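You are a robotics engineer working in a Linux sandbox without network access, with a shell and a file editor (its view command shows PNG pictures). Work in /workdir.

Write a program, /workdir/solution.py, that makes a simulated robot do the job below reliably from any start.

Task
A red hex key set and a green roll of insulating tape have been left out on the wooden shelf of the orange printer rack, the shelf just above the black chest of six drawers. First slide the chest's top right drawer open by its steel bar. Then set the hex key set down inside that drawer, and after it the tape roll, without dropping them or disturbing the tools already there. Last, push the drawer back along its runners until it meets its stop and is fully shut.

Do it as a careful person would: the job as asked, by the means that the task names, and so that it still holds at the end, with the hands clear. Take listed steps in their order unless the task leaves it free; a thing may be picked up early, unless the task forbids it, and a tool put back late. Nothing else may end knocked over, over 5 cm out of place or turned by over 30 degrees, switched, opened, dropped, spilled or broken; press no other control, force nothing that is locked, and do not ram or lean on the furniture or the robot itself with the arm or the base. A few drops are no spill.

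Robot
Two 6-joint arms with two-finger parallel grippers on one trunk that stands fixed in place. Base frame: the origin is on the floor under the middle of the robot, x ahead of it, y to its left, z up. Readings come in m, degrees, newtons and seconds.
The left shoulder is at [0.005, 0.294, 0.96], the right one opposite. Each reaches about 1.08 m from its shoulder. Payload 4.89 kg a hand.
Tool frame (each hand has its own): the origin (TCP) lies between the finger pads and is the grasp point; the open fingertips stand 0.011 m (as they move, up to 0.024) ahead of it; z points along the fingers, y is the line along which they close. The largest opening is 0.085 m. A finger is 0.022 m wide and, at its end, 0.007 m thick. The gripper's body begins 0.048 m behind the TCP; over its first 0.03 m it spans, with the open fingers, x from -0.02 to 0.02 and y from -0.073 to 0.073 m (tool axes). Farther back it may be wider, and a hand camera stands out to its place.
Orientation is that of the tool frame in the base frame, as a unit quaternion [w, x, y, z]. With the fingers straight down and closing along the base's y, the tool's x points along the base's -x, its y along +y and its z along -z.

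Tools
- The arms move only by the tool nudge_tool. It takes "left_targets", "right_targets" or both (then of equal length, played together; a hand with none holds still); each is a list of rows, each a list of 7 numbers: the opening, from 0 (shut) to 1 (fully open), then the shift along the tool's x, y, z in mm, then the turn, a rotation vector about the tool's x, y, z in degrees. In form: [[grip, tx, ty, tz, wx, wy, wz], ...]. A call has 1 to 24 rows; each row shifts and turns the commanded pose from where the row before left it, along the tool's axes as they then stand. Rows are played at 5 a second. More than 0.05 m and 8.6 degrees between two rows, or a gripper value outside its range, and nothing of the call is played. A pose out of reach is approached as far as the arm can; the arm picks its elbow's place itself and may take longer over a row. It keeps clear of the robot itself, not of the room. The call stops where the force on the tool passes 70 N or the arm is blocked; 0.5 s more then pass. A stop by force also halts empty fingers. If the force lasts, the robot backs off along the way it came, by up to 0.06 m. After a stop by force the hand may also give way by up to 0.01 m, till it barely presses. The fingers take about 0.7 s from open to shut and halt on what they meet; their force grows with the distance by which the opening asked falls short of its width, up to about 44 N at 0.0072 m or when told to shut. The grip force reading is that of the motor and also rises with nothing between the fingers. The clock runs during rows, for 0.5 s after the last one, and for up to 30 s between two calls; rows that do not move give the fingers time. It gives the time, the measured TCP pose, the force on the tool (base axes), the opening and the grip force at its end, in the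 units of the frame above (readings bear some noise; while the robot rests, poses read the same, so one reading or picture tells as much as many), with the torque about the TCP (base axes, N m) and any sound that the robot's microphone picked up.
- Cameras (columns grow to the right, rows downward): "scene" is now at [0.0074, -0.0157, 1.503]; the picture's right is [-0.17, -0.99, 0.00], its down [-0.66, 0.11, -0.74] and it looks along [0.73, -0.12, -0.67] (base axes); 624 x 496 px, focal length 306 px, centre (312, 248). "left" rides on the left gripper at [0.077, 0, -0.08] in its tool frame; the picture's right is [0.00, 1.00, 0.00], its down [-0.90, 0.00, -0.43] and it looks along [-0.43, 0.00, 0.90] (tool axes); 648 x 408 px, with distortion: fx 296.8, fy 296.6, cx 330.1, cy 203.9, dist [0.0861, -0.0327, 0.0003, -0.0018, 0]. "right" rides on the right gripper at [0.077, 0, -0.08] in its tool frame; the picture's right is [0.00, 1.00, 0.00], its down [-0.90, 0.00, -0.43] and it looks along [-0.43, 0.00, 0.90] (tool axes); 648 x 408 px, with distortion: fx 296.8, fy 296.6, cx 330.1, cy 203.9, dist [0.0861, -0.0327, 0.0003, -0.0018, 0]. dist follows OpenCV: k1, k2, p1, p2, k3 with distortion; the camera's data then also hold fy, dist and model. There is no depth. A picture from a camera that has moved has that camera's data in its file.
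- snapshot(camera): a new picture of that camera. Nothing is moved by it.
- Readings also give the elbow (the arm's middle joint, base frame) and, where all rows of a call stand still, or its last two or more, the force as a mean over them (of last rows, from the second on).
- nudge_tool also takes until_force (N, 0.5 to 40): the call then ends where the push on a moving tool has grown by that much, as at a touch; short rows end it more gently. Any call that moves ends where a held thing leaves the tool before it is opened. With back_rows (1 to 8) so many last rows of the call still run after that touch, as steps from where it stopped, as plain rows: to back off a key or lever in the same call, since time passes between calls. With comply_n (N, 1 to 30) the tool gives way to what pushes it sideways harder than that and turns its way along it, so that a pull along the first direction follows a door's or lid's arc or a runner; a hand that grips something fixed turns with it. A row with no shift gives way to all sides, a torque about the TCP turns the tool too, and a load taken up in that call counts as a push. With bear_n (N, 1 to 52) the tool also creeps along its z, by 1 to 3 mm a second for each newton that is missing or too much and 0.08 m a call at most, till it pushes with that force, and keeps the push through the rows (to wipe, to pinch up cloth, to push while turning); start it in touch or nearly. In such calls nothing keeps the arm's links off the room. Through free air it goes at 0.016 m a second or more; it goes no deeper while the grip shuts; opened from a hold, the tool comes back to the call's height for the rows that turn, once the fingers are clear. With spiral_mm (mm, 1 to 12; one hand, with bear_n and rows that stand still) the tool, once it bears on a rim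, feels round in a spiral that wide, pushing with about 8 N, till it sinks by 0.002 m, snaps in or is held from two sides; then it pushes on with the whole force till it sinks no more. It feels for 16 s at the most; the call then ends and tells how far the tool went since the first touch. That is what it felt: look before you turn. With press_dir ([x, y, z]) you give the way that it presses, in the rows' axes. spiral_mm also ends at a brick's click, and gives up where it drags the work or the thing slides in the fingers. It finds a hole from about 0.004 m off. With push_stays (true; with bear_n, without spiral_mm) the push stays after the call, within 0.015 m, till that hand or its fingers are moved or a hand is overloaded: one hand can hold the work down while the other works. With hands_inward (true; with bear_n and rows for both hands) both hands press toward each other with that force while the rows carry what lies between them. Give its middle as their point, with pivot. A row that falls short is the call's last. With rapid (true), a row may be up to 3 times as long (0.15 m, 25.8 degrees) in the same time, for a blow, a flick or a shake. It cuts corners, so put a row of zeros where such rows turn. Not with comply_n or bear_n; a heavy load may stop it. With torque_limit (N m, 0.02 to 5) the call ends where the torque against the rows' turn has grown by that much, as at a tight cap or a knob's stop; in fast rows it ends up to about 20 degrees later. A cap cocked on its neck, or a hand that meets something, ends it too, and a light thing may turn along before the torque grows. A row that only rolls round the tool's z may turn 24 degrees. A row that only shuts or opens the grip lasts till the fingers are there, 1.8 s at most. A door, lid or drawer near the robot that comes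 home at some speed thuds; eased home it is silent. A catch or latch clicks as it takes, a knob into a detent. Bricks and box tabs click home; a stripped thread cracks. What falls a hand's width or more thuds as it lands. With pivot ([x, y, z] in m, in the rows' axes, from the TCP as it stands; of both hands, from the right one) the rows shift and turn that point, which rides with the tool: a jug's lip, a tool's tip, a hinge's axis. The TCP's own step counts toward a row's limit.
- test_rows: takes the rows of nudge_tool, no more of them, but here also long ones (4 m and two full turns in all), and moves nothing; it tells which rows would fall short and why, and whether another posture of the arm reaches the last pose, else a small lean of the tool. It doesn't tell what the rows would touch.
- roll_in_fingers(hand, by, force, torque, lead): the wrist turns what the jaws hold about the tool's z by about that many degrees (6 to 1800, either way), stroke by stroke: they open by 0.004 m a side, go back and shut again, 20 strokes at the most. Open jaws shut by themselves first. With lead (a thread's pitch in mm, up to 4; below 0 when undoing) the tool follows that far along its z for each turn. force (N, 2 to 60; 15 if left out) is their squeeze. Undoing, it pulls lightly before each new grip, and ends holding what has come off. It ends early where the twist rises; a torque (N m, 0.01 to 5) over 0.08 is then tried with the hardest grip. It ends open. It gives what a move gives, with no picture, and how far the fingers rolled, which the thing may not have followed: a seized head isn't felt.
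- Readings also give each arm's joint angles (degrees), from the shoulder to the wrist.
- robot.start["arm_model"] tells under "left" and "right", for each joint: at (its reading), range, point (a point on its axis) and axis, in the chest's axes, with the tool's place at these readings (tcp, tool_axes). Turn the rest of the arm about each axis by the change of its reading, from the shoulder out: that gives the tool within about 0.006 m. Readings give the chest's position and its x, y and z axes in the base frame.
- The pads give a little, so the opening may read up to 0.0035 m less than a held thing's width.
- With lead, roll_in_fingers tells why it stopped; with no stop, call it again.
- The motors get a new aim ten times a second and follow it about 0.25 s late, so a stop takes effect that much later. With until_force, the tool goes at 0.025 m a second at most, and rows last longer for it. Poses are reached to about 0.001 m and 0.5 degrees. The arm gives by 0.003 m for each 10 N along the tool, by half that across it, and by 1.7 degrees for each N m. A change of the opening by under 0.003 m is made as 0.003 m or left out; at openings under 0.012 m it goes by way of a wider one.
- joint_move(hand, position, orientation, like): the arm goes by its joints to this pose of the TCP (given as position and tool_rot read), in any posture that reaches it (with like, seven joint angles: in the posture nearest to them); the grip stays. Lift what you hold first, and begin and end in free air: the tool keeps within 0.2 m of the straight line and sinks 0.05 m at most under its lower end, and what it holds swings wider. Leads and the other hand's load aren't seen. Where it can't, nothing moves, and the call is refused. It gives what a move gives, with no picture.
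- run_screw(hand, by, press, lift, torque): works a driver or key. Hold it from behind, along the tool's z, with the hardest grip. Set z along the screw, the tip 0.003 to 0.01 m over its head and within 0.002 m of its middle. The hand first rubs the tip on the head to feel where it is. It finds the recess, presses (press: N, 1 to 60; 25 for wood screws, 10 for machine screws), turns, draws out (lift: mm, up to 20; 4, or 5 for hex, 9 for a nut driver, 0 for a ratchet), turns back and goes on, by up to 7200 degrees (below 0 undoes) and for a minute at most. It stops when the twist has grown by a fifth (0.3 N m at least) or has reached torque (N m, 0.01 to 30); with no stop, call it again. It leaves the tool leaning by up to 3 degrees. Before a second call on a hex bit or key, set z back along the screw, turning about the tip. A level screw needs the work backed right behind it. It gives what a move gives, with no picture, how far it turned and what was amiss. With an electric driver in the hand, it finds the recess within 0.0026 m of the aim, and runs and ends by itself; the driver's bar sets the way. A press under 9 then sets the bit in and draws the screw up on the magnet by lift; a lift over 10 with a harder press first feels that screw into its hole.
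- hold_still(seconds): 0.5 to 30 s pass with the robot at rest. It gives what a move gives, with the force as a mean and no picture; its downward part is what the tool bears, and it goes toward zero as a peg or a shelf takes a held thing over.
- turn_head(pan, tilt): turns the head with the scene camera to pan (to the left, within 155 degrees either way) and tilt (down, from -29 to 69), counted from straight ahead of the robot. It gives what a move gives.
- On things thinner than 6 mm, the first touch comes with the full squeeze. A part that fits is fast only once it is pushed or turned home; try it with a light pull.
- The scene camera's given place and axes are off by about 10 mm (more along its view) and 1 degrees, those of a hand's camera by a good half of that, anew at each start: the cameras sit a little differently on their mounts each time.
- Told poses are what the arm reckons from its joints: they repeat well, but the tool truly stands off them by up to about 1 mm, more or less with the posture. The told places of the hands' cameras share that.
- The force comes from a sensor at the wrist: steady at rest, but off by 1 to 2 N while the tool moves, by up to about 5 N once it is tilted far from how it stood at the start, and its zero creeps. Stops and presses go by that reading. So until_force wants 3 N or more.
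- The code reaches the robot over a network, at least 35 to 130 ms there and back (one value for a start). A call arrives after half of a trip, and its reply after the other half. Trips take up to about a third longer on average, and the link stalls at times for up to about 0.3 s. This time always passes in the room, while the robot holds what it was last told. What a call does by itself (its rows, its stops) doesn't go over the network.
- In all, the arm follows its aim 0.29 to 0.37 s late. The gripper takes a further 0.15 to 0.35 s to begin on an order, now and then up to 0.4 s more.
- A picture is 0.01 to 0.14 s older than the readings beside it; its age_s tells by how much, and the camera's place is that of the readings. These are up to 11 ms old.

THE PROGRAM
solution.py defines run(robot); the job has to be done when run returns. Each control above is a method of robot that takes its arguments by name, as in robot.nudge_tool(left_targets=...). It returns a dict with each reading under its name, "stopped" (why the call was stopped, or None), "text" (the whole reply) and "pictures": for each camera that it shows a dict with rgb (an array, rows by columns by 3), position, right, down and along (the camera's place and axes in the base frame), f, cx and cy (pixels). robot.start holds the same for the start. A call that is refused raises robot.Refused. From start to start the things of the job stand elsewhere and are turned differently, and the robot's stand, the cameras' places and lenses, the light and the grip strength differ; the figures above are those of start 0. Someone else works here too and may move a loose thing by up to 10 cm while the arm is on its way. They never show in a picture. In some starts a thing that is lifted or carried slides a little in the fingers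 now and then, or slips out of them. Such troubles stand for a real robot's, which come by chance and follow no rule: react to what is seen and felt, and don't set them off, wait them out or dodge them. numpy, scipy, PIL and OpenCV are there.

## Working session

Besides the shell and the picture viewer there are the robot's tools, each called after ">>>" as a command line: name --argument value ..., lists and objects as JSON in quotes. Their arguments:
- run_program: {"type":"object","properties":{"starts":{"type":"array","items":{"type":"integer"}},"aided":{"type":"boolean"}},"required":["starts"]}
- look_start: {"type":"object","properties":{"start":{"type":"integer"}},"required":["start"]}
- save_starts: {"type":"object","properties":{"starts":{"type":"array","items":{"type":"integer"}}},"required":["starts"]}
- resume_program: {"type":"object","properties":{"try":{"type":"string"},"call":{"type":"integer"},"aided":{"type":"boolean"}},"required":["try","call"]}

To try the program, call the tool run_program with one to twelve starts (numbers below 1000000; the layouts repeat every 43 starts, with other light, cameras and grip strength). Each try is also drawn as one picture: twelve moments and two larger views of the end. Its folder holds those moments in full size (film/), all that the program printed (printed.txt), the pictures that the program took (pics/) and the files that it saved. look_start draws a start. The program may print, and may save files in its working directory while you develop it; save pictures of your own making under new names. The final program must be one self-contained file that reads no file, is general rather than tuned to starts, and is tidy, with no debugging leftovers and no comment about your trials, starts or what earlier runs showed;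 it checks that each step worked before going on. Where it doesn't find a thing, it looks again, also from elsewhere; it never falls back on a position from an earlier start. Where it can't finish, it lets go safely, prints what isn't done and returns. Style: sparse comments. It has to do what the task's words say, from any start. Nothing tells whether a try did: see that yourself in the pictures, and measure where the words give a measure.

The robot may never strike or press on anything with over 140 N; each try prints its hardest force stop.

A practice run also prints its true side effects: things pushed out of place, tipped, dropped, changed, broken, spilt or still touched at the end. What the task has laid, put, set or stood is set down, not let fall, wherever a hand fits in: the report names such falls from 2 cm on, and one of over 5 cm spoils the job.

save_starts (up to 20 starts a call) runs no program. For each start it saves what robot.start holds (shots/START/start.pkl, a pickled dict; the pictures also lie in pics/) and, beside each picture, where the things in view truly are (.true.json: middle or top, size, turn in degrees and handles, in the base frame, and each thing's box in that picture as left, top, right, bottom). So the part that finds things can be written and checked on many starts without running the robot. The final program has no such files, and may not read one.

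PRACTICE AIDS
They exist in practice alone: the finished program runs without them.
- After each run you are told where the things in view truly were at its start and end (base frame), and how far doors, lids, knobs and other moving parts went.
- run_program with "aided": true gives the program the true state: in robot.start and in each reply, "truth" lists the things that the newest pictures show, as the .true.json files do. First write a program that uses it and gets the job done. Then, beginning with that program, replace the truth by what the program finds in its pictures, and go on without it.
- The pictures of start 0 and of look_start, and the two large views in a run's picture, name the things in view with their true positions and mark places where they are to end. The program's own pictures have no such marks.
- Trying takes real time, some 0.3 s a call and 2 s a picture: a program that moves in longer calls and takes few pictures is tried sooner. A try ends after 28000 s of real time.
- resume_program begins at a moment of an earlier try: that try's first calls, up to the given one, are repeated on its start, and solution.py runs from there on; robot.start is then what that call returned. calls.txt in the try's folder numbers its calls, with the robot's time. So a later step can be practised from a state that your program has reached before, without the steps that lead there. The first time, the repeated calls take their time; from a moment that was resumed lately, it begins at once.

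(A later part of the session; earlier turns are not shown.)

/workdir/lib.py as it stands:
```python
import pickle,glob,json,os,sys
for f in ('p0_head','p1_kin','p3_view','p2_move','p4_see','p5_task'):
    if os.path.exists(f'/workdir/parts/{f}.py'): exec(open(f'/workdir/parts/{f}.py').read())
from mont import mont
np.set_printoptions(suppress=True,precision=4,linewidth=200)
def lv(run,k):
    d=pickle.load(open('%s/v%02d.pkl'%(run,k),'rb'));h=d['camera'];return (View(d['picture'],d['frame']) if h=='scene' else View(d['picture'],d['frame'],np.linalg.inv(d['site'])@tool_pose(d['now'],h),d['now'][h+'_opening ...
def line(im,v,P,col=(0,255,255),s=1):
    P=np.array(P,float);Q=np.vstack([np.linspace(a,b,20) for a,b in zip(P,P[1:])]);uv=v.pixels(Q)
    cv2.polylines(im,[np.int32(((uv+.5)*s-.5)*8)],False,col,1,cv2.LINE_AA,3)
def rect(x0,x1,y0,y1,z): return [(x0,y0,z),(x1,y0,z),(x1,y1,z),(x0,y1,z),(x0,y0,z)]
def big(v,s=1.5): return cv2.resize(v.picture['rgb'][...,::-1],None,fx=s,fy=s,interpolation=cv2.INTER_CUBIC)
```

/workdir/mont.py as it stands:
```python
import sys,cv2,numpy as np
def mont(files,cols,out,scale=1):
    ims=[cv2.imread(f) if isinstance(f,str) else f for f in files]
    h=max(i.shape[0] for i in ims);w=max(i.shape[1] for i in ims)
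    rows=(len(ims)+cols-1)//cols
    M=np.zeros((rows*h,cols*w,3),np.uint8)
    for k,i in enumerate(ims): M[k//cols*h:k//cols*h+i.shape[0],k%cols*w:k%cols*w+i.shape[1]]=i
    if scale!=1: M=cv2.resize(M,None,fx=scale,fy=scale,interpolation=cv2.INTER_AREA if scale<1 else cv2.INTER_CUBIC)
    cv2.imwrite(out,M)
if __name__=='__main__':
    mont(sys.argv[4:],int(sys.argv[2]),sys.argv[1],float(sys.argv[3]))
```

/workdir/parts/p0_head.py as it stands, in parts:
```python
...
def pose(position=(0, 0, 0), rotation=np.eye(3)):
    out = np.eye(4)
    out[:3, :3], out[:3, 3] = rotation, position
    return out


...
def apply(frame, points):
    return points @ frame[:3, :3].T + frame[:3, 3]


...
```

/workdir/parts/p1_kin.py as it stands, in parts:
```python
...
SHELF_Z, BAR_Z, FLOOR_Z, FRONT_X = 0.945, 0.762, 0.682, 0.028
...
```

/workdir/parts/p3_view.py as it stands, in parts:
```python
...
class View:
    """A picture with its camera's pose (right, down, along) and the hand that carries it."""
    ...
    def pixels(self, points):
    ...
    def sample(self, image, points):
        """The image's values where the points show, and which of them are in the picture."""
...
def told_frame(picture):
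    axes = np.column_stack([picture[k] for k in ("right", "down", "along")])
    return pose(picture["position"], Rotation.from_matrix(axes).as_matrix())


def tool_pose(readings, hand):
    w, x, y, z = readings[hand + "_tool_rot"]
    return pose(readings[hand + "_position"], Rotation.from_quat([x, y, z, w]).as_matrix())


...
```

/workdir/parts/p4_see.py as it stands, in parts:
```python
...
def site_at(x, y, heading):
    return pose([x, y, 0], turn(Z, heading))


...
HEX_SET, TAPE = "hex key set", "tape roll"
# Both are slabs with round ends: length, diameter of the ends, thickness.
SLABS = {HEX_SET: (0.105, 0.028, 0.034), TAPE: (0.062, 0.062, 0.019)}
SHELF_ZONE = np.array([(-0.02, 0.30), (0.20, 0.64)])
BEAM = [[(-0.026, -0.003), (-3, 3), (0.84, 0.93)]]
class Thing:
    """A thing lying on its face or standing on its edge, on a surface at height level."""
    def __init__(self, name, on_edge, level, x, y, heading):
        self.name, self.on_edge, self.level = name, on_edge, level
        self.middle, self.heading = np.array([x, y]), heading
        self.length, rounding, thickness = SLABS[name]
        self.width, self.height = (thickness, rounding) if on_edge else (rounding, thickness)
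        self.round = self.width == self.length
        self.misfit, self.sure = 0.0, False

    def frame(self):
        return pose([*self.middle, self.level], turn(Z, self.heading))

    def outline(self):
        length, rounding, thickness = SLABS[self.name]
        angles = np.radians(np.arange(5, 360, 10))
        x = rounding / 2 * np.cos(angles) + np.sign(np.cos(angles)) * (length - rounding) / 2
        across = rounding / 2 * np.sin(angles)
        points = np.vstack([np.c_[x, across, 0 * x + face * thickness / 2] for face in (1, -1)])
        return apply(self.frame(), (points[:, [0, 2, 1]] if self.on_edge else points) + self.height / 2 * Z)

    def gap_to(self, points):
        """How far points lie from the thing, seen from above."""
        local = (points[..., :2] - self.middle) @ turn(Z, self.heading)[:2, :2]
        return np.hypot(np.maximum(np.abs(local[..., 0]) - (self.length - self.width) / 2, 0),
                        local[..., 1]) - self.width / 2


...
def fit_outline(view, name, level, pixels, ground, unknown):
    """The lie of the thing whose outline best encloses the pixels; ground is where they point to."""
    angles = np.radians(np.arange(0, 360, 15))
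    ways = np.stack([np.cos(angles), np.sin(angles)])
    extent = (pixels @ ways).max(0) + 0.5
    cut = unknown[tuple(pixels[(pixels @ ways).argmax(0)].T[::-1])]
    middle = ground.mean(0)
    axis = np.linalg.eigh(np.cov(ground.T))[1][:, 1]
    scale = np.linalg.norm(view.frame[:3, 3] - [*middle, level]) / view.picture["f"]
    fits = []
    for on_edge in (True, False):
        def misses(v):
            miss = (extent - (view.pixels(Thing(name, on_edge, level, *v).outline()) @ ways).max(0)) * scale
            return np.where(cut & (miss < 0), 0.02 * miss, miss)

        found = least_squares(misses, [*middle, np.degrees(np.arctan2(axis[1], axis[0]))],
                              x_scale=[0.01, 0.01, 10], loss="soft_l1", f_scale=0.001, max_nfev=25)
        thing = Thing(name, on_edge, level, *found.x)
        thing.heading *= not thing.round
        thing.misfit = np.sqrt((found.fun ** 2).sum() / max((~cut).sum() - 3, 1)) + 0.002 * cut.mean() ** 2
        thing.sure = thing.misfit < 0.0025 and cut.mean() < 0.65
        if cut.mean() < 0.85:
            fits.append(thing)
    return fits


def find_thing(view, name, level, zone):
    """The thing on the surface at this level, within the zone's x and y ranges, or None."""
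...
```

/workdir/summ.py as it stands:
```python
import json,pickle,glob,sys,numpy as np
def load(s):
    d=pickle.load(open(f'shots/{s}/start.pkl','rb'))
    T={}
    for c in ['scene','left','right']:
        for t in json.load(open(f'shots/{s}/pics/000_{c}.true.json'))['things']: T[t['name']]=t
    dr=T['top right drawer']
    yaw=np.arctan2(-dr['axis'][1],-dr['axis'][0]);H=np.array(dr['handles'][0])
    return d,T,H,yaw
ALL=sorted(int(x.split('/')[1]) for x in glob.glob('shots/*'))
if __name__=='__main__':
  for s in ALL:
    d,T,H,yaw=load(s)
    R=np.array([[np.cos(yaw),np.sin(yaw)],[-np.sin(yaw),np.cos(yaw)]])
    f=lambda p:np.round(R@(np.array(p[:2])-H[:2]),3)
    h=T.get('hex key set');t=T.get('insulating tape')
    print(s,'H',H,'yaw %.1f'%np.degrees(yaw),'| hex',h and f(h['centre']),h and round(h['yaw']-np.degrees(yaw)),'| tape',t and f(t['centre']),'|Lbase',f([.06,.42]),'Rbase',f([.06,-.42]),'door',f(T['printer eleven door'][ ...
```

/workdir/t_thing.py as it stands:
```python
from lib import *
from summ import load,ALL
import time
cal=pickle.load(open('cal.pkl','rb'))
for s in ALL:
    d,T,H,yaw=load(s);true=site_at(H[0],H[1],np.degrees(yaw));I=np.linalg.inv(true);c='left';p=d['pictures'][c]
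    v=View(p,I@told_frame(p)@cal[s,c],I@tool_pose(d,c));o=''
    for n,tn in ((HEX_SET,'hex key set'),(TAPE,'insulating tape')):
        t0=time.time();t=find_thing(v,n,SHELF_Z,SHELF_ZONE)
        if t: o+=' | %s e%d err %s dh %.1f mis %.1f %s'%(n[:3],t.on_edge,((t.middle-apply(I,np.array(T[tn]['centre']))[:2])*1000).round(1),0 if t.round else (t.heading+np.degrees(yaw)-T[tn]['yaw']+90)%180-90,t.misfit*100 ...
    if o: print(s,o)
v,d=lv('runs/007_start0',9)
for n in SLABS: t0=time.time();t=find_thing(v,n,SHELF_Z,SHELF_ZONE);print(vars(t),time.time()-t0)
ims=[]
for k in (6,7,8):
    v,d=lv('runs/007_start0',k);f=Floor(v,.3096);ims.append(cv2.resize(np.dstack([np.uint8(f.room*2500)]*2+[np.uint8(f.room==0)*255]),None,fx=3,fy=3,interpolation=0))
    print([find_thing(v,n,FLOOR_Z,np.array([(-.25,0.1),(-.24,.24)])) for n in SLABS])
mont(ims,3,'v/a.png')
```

```bash
cd /workdir && cat > t_ov.py <<'E'
from lib import *
from summ import load,ALL
v,d=lv('runs/007_start0',9)
s=6
im=big(v,s)
for n,tr in ((HEX_SET,(0.051,0.444,0)),(TAPE,(0.059,0.301,0))):
    t=find_thing(v,n,SHELF_Z,SHELF_ZONE);print(vars(t))
    for th,col in ((t,(0,255,255)),(Thing(n,n==HEX_SET,SHELF_Z,*tr),(255,255,0))):
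        uv=v.pixels(th.outline());h=cv2.convexHull(np.float32((uv+.5)*s-.5))
        cv2.polylines(im,[np.int32(h)],True,col,1)
uv=v.pixels(np.array([[0.051,.444,.96],[.059,.301,.96]]));print(uv)
crops=[im[int(max(0,(y-70)*s)):int((y+70)*s),int(max(0,(x-70)*s)):int((x+70)*s)] for x,y in uv]
mont(crops,2,'v/a.png')
E
python3 t_ov.py; cat shots/0/pics/000_left.true.json | head -60
```

```text
{'name': 'hex key set', 'on_edge': True, 'level': 0.945, 'middle': array([0.0478, 0.4408]), 'heading': np.float64(-180.07382050609826), 'length': 0.105, 'width': 0.034, 'height': 0.028, 'round': False, 'misfit': np.float64(0.0031734235471349366), 'sure': np.False_}
{'name': 'tape roll', 'on_edge': False, 'level': 0.945, 'middle': array([0.0568, 0.2995]), 'heading': np.float64(0.0), 'length': 0.062, 'width': 0.062, 'height': 0.019, 'round': True, 'misfit': np.float64(0.001169705741160101), 'sure': np.True_}
[[395.2506 132.2442]
 [221.2699 141.7796]]
{"time_s": 0.0, "things": [{"name": "top right drawer", "centre": [0.945, -0.194, 0.718], "handles": [[0.769, -0.194, 0.762]], "moves": "slides", "axis": [-1.0, 0.0, 0.0], "now": 0.0, "shut_open": [0.0, 0.33], "box": [53, 241, 322, 278]}, {"name": "hex key set", "centre": [0.82, 0.25, 0.959], "size": [0.105, 0.036, 0.028], "yaw": 0.0, "tilt": 0, "foot_top_z": [0.945, 0.973], "box": [406, 321, 442, 382]}, {"name": "insulating tape", "centre": [0.828, 0.107, 0.954], "size": [0.062, 0.062, 0.019], "yaw": -103.0, "tilt": 0, "foot_top_z": [0.945, 0.964], "box": [316, 334, 355, 371]}, {"name": "printer eleven door", "centre": [0.78, -0.168, 1.165], "handles": [[0.755, -0.32, 1.165]], "moves": "turns", "axis": [0.0, 0.0, -1.0], "pivot": [0.78, 0.001, 1.145], "now": 0.0, "shut_open": [0.0, 125.0], "box": [-5, 358, 261, 415]}, {"name": "printer eleven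 power switch", "centre": [0.783, -0.341, 0.968], "handles": [[0.777, -0.341, 0.961]], "moves": "turns", "axis": [0.0, 1.0, 0.0], "pivot": [0.785, -0.341, 0.968], "now": 9.0, "shut_open": [-9.0, 9.0], "box": [24, 340, 50, 358]}, {"name": "printer eleven print key", "centre": [0.779, -0.199, 1.369], "handles": [[0.776, -0.199, 1.369]], "moves": "slides", "axis": [1.0, 0.0, 0.0], "now": -0.0, "shut_open": [0.0, 0.002]}, {"name": "printer eleven bed key", "centre": [0.779, -0.173, 1.369], "handles": [[0.776, -0.173, 1.369]], "moves": "slides", "axis": [1.0, 0.0, 0.0], "now": -0.0, "shut_open": [0.0, 0.002]}, {"name": "printer eleven load key", "centre": [0.779, -0.147, 1.369], "handles": [[0.776, -0.147, 1.369]], "moves": "slides", "axis": [1.0, 0.0, 0.0], "now": -0.0, "shut_open": [0.0, 0.002]}, {"name": "left feeder slot dial", "centre": [0.784, -0.272, 1.458], "handles": [[0.78, -0.272, 1.458]], "moves": "turns", "axis": [1.0, 0.0, 0.0], "pivot": [0.794, -0.272, 1.458], "now": 150.0, "shut_open": [0.0, 150.0]}, {"name": "printer twelve door", "centre": [0.784, -0.621, 1.165], "handles": [[0.759, -0.773, 1.165]], "moves": "turns", "axis": [0.0, 0.0, -1.0], "pivot": [0.784, -0.452, 1.145], "now": 0.0, "shut_open": [0.0, 125.0]}]}
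```

View /workdir/v/a.png

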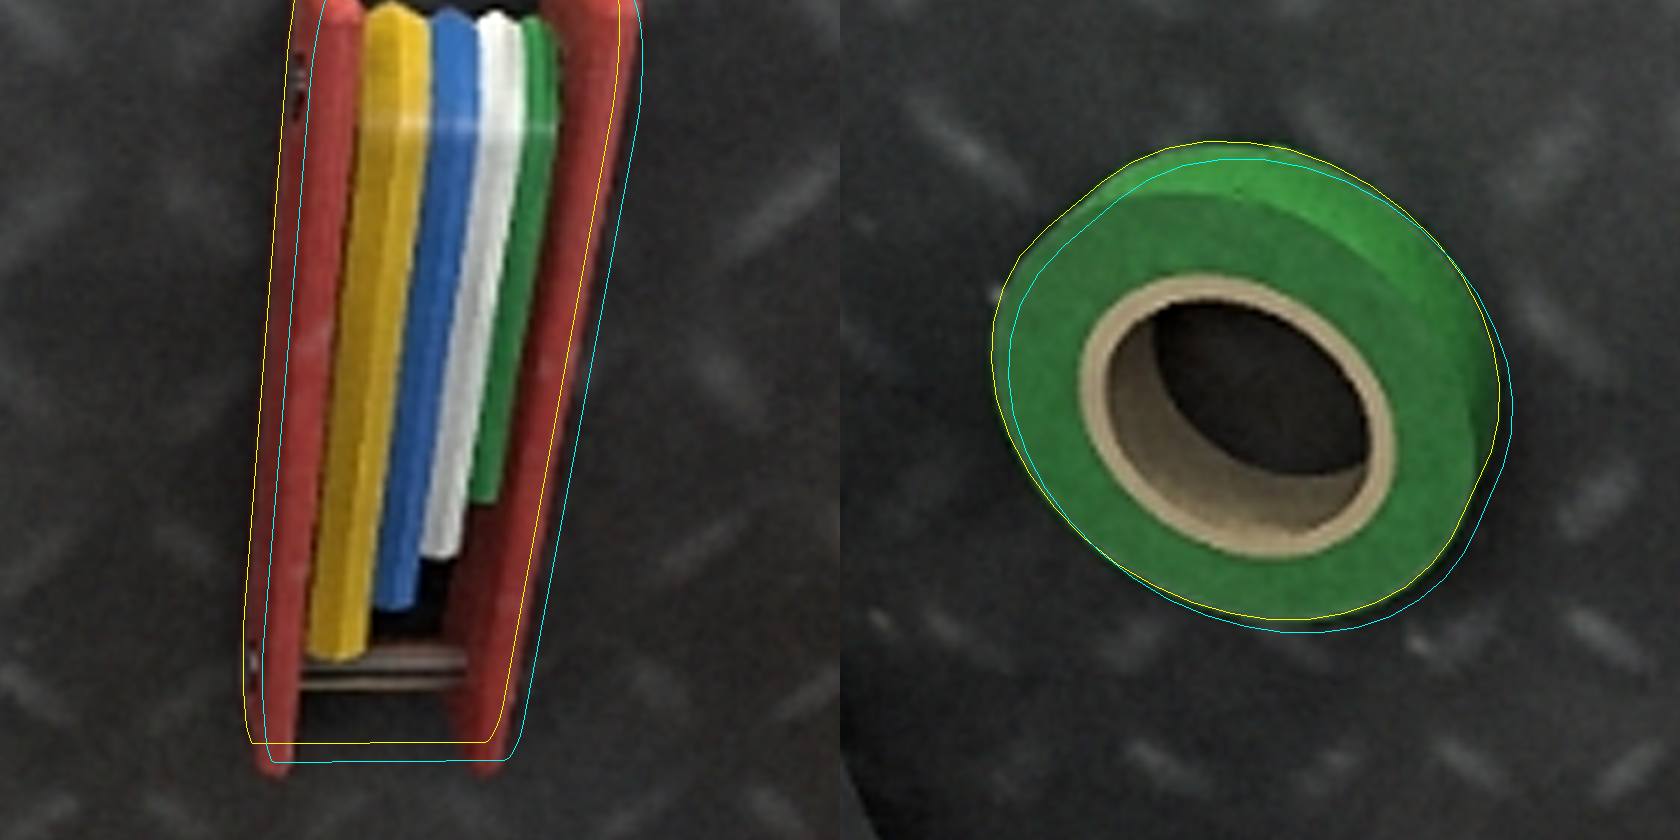

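```bash
cd /workdir && cat > t_ov.py <<'E'
from lib import *
from summ import load,ALL
cal=pickle.load(open('cal.pkl','rb'))
crops=[]
v,d=lv('runs/007_start0',9)
crops.append(big(v,3)[:700,900:1600])
for s in ALL:
    d,T,H,yaw=load(s);true=site_at(H[0],H[1],np.degrees(yaw));I=np.linalg.inv(true);c='left';p=d['pictures'][c]
    v=View(p,I@told_frame(p)@cal[s,c],I@tool_pose(d,c))
    if 'hex key set' not in T: continue
    m=apply(I,np.array(T['hex key set']['centre']));x,y=v.pixels(m);dist=np.linalg.norm(m-v.frame[:3,3])
    if 50<x<600 and 50<y<360 and dist<0.5:
        print(s,dist,T['hex key set']['yaw']-np.degrees(yaw))
        S=7;im=big(v,S);th=Thing(HEX_SET,True,SHELF_Z,m[0],m[1],T['hex key set']['yaw']-np.degrees(yaw))
        uv=v.pixels(th.outline());h=cv2.convexHull(np.float32((uv+.5)*S-.5));cv2.polylines(im,[np.int32(h)],True,(255,255,0),1)
        crops.append(im[int((y-50)*S):int((y+50)*S),int((x-50)*S):int((x+50)*S)])
mont([cv2.resize(c,(500,500)) for c in crops[:12]],4,'v/a.png')
E
python3 t_ov.py
```

```text
10 0.3846492503047137 0.0
15 0.36420035834313974 -187.0
21 0.3758648768164227 133.0
22 0.3966249183205818 -35.0
23 0.41934832915927905 18.0
28 0.4860480473426997 -11.0
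31 0.4435724604561811 62.0
32 0.36591150338819306 5.0
34 0.4516100763892596 58.0
36 0.4394174480119736 0.0
38 0.3447876100845631 -39.0
53 0.46477132647442515 0.0
58 0.38020490048423466 -187.0
```

View /workdir/v/a.png

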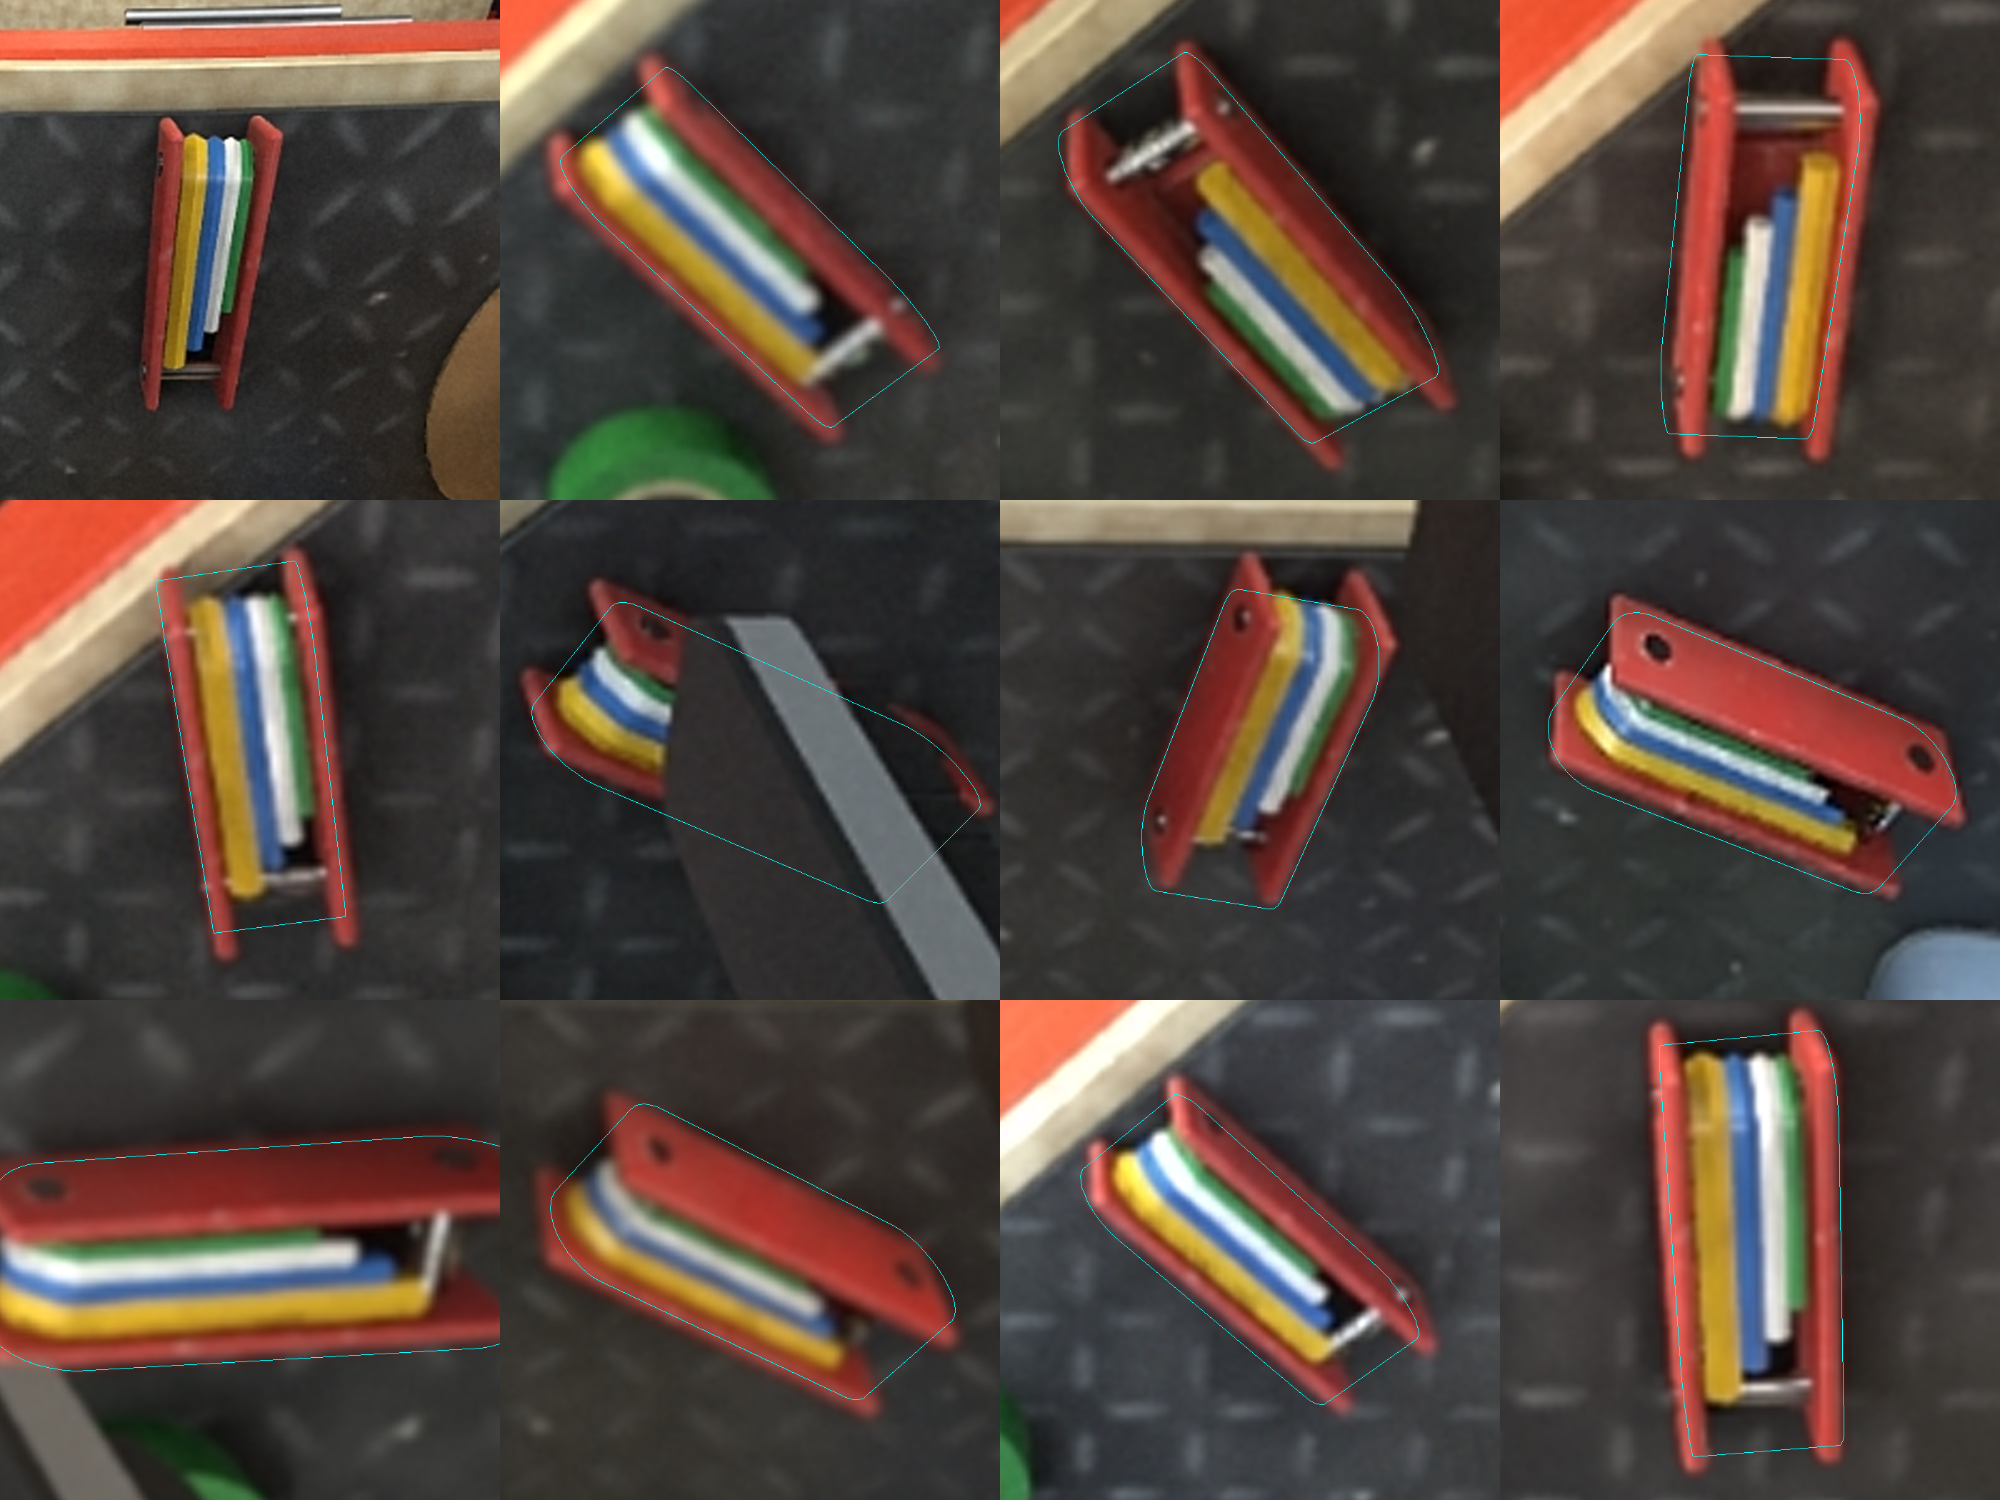

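```bash
cd /workdir && python3 - <<'E'
import re
s=open('parts/p4_see.py').read()
s=s.replace('''# Both are slabs with round ends: length, diameter of the ends, thickness.
SLABS = {HEX_SET: (0.105, 0.028, 0.034), TAPE: (0.062, 0.062, 0.019)}
''','''# Both are slabs: length, breadth, thickness and the radius of the corners.
SLABS = {HEX_SET: (0.105, 0.034, 0.028, 0.002), TAPE: (0.062, 0.062, 0.019, 0.031)}
''')
s=s.replace('''        self.length, rounding, thickness = SLABS[name]
        self.width, self.height = (thickness, rounding) if on_edge else (rounding, thickness)
''','''        self.length, breadth, thickness, _ = SLABS[name]
        self.width, self.height = (thickness, breadth) if on_edge else (breadth, thickness)
''')
s=s.replace('''        length, rounding, thickness = SLABS[self.name]
        angles = np.radians(np.arange(5, 360, 10))
        x = rounding / 2 * np.cos(angles) + np.sign(np.cos(angles)) * (length - rounding) / 2
        across = rounding / 2 * np.sin(angles)
        points = np.vstack([np.c_[x, across, 0 * x + face * thickness / 2] for face in (1, -1)])
''','''        length, breadth, thickness, corner = SLABS[self.name]
        angles = np.radians(np.arange(5, 360, 10))
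        ways = np.c_[np.cos(angles), np.sin(angles)]
        rim = corner * ways + np.sign(ways) * (np.array([length, breadth]) / 2 - corner)
        points = np.vstack([np.c_[rim, np.full(len(rim), face * thickness / 2)] for face in (1, -1)])
''')
s=s.replace('''        return np.hypot(np.maximum(np.abs(local[..., 0]) - (self.length - self.width) / 2, 0),
                        local[..., 1]) - self.width / 2
''','''        corner = self.width / 2 if self.round else 0
        outside = np.abs(local) - np.array([self.length, self.width]) / 2 + corner
        return np.linalg.norm(np.maximum(outside, 0), axis=-1) + np.minimum(outside.max(-1), 0) - corner
''')
s=s.replace("for on_edge in (True, False):","for on_edge in (False, True):")
open('parts/p4_see.py','w').write(s)
E
python3 t_thing.py
```

```text
0  | tap e0 err [-12.5  -0.9] dh 0.0 mis 1.5 S
1  | hex e0 err [2.6 3.4] dh -1.1 mis 3.0  | tap e0 err [-0.1  2.9] dh 0.0 mis 2.4 S
2  | hex e0 err [0.5 0.1] dh -2.4 mis 2.7  | tap e0 err [-0.4  1.6] dh 0.0 mis 1.5 S
4  | hex e0 err [-6.1  2.6] dh 0.4 mis 1.3 S | tap e0 err [-4.2  3.7] dh 0.0 mis 2.1 S
5  | hex e0 err [-8.6  2.6] dh -0.3 mis 2.1 S | tap e0 err [-6.8  4.1] dh 0.0 mis 1.9 S
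6  | hex e0 err [ 5.8 -6. ] dh 2.2 mis 2.6  | tap e1 err [-20.9  -5.4] dh -76.7 mis 2.6 
7  | hex e0 err [3.6 0.4] dh -2.9 mis 2.3 S | tap e1 err [-25.5   2.4] dh 20.2 mis 2.6 
8  | hex e0 err [-5.5 -0.3] dh -0.6 mis 2.7  | tap e0 err [-6.7  0.1] dh 0.0 mis 1.8 S
9  | hex e0 err [-7.   3.2] dh -0.4 mis 2.2 S | tap e0 err [-6.3  3.7] dh 0.0 mis 2.2 S
10  | hex e0 err [-2.6 -1.8] dh 1.4 mis 1.6 S | tap e1 err [-19.5   9.1] dh 45.2 mis 1.5 S
11  | hex e0 err [-9.8  3.6] dh 0.8 mis 2.6  | tap e0 err [-12.8   7.2] dh 0.0 mis 2.5 
12  | hex e0 err [-2.  -2.6] dh -1.5 mis 1.8 S | tap e0 err [-5.2 -1.8] dh 0.0 mis 2.1 S
13  | hex e0 err [1.7 1.8] dh -2.1 mis 1.5 S | tap e0 err [-2.3  1.9] dh 0.0 mis 3.1 
14  | hex e0 err [-1.6 -3.1] dh 0.0 mis 2.5  | tap e0 err [-8.6  0.1] dh 0.0 mis 2.3 
15  | hex e0 err [2.3 0.3] dh 0.4 mis 1.4 S | tap e0 err [1.5 0.5] dh 0.0 mis 2.0 S
16  | hex e0 err [-6.7  2.6] dh -2.5 mis 3.3 
17  | hex e0 err [-7.3 -1.1] dh 3.9 mis 2.8  | tap e0 err [-6.  -0.4] dh 0.0 mis 2.4 S
18  | hex e0 err [ 1.6 -2.3] dh -1.5 mis 1.6 S
19  | hex e0 err [-6.   8.9] dh 15.5 mis 3.4  | tap e0 err [-9.7  0.5] dh 0.0 mis 2.5 
20  | hex e0 err [-3.2  2.4] dh -0.0 mis 1.4 S | tap e0 err [-3.3  3.3] dh 0.0 mis 2.3 S
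21  | hex e0 err [2.9 2.3] dh -0.2 mis 1.3 S | tap e0 err [3.3 4. ] dh 0.0 mis 1.5 S
22  | hex e0 err [3.9 0.3] dh -1.8 mis 1.7 S | tap e0 err [ 2.3 -0.3] dh 0.0 mis 1.6 S
23  | hex e0 err [-3.4 -5.2] dh -9.2 mis 2.7  | tap e0 err [-3.3  2.9] dh 0.0 mis 1.4 S
24  | hex e0 err [10.7 -7.6] dh 2.4 mis 4.2 
25  | hex e0 err [-0.9  0.8] dh 3.1 mis 2.8 
26  | hex e0 err [-0.9 -1.3] dh -3.3 mis 3.1  | tap e0 err [-1.5  0.1] dh 0.0 mis 2.4 S
28  | hex e0 err [-7.1 -0.1] dh 0.3 mis 5.6  | tap e0 err [-9.5  3.8] dh 0.0 mis 1.4 S
30  | hex e0 err [-2.9 -4. ] dh 1.5 mis 0.9 S | tap e0 err [-3.1 -2.2] dh 0.0 mis 2.2 S
31  | hex e0 err [-3.3  0.1] dh 0.7 mis 0.9 S | tap e0 err [-2.7  2.7] dh 0.0 mis 1.6 S
33  | hex e1 err [ 3.2 -1.2] dh 0.8 mis 3.2  | tap e0 err [ 4.  -1.5] dh 0.0 mis 2.2 S
34  | hex e0 err [ 0.4 -2.8] dh 2.6 mis 1.6 S | tap e0 err [-1.2 -2.5] dh 0.0 mis 2.5 
35  | hex e0 err [-6.8 -1.7] dh 0.6 mis 1.9 S | tap e0 err [-8.6  0.6] dh 0.0 mis 1.8 S
36  | hex e0 err [-0.4  3.3] dh 1.9 mis 1.1 S | tap e1 err [-14.9  23. ] dh 1.4 mis 1.3 S
37  | hex e0 err [9.8 1.6] dh -1.8 mis 2.0 S | tap e0 err [ 9.9 -1.1] dh 0.0 mis 4.1 
38  | hex e0 err [-2.1  0.3] dh -0.1 mis 1.6 S | tap e0 err [-2.7  1. ] dh 0.0 mis 1.5 S
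39  | hex e0 err [1.  2.5] dh 2.4 mis 1.8 S | tap e0 err [0.9 3.3] dh 0.0 mis 3.0 
40  | hex e0 err [-15.   5.] dh 3.2 mis 1.6 S | tap e0 err [-11.    7.5] dh 0.0 mis 1.9 S
41  | hex e0 err [-10.9  -0.5] dh 2.3 mis 2.5 S | tap e0 err [-12.8   1. ] dh 0.0 mis 1.9 S
42  | hex e0 err [-3.   1.5] dh -0.2 mis 2.7  | tap e0 err [-2.8  1.8] dh 0.0 mis 2.9 
43  | hex e0 err [-6.  -3.2] dh -1.2 mis 2.0 S | tap e0 err [-8.4 -1. ] dh 0.0 mis 1.9 S
53  | hex e0 err [-1.1 -4. ] dh 1.4 mis 2.2 S | tap e1 err [-21.6   6.2] dh 50.1 mis 0.9 S
58  | hex e0 err [-1.1 -2.1] dh 0.4 mis 1.2 S | tap e1 err [-14.   17.3] dh -47.5 mis 1.3 S
{'name': 'hex key set', 'on_edge': False, 'level': 0.945, 'middle': array([0.0483, 0.4415]), 'heading': np.float64(-180.32902124010153), 'length': 0.105, 'width': 0.034, 'height': 0.028, 'round': False, 'misfit': np.float64(0.00069646664352982), 'sure': np.True_} 0.5693032741546631
{'name': 'tape roll', 'on_edge': False, 'level': 0.945, 'middle': array([0.0568, 0.2995]), 'heading': np.float64(0.0), 'length': 0.062, 'width': 0.062, 'height': 0.019, 'round': True, 'misfit': np.float64(0.001169705741160101), 'sure': np.True_} 0.6142001152038574
[<lib.Thing object at 0x7fca4c5e7cd0>, None]
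[<lib.Thing object at 0x7fca4c5e7b70>, None]
[None, None]
```

```bash
cd /workdir && cat > t_ov.py <<'E'
from lib import *
from summ import load,ALL
cal=pickle.load(open('cal.pkl','rb'))
crops=[]
for s in (6,7,10,36,53,58,37,13,39,42,11,34):
    d,T,H,yaw=load(s);true=site_at(H[0],H[1],np.degrees(yaw));I=np.linalg.inv(true);c='left';p=d['pictures'][c]
    v=View(p,I@told_frame(p)@cal[s,c],I@tool_pose(d,c))
    m=apply(I,np.array(T['insulating tape']['centre']));x,y=v.pixels(m)
    S=6;im=big(v,S);th=find_thing(v,TAPE,SHELF_Z,SHELF_ZONE)
    uv=v.pixels(th.outline());h=cv2.convexHull(np.float32((uv+.5)*S-.5));cv2.polylines(im,[np.int32(h)],True,(0,255,255),1)
    im=np.pad(im,((300,300),(300,300),(0,0)));x+=50;y+=50
    crops.append(im[int((y-40)*S):int((y+40)*S),int((x-40)*S):int((x+40)*S)])
    top=apply(pose(m),np.array([[.024*np.cos(a),.024*np.sin(a),.0095] for a in np.arange(0,6.2,1.2)]))
    print(s,v.sample(v.rgb,top)[0].round().astype(int).tolist(), v.sample(v.rgb,m+np.array([[.05,0,-.01]]))[0].round())
mont([cv2.resize(c,(400,400)) for c in crops[:12]],4,'v/a.png')
E
python3 t_ov.py
```

```text
6 [[0, 0, 0], [61, 114, 63], [48, 111, 50], [54, 119, 58], [157, 164, 126], [0, 0, 0]] [[0. 0. 0.]]
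7 [[108, 114, 88], [43, 79, 42], [42, 89, 46], [37, 85, 41], [45, 85, 47], [105, 112, 85]] [[107. 109.  85.]]
10 [[47, 104, 53], [46, 101, 53], [61, 110, 60], [90, 119, 75], [71, 107, 63], [49, 104, 54]] [[41. 43. 42.]]
36 [[68, 126, 76], [135, 158, 119], [83, 132, 84], [60, 133, 74], [67, 131, 82], [65, 129, 74]] [[42. 47. 51.]]
53 [[52, 89, 44], [47, 90, 46], [45, 91, 45], [56, 91, 47], [108, 112, 78], [66, 96, 53]] [[40. 58. 38.]]
58 [[58, 120, 60], [59, 125, 64], [64, 125, 66], [67, 124, 65], [89, 127, 74], [57, 114, 56]] [[41. 42. 42.]]
37 [[117, 107, 79], [75, 131, 69], [79, 176, 81], [87, 189, 88], [68, 137, 68], [129, 119, 88]] [[110. 102.  76.]]
13 [[74, 112, 63], [91, 121, 75], [73, 115, 64], [59, 113, 60], [51, 110, 56], [69, 112, 64]] [[ 86. 122.  74.]]
39 [[115, 133, 90], [148, 160, 116], [62, 123, 61], [56, 123, 62], [58, 115, 64], [96, 123, 78]] [[136. 129.  99.]]
42 [[62, 93, 49], [73, 102, 56], [60, 98, 49], [48, 97, 44], [51, 98, 49], [58, 95, 48]] [[126. 121.  87.]]
11 [[0, 0, 0], [61, 117, 59], [89, 76, 54], [48, 39, 38], [48, 40, 39], [0, 0, 0]] [[0. 0. 0.]]
34 [[65, 100, 51], [54, 102, 51], [48, 100, 45], [62, 98, 50], [87, 111, 63], [69, 99, 52]] [[ 63. 100.  50.]]
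```

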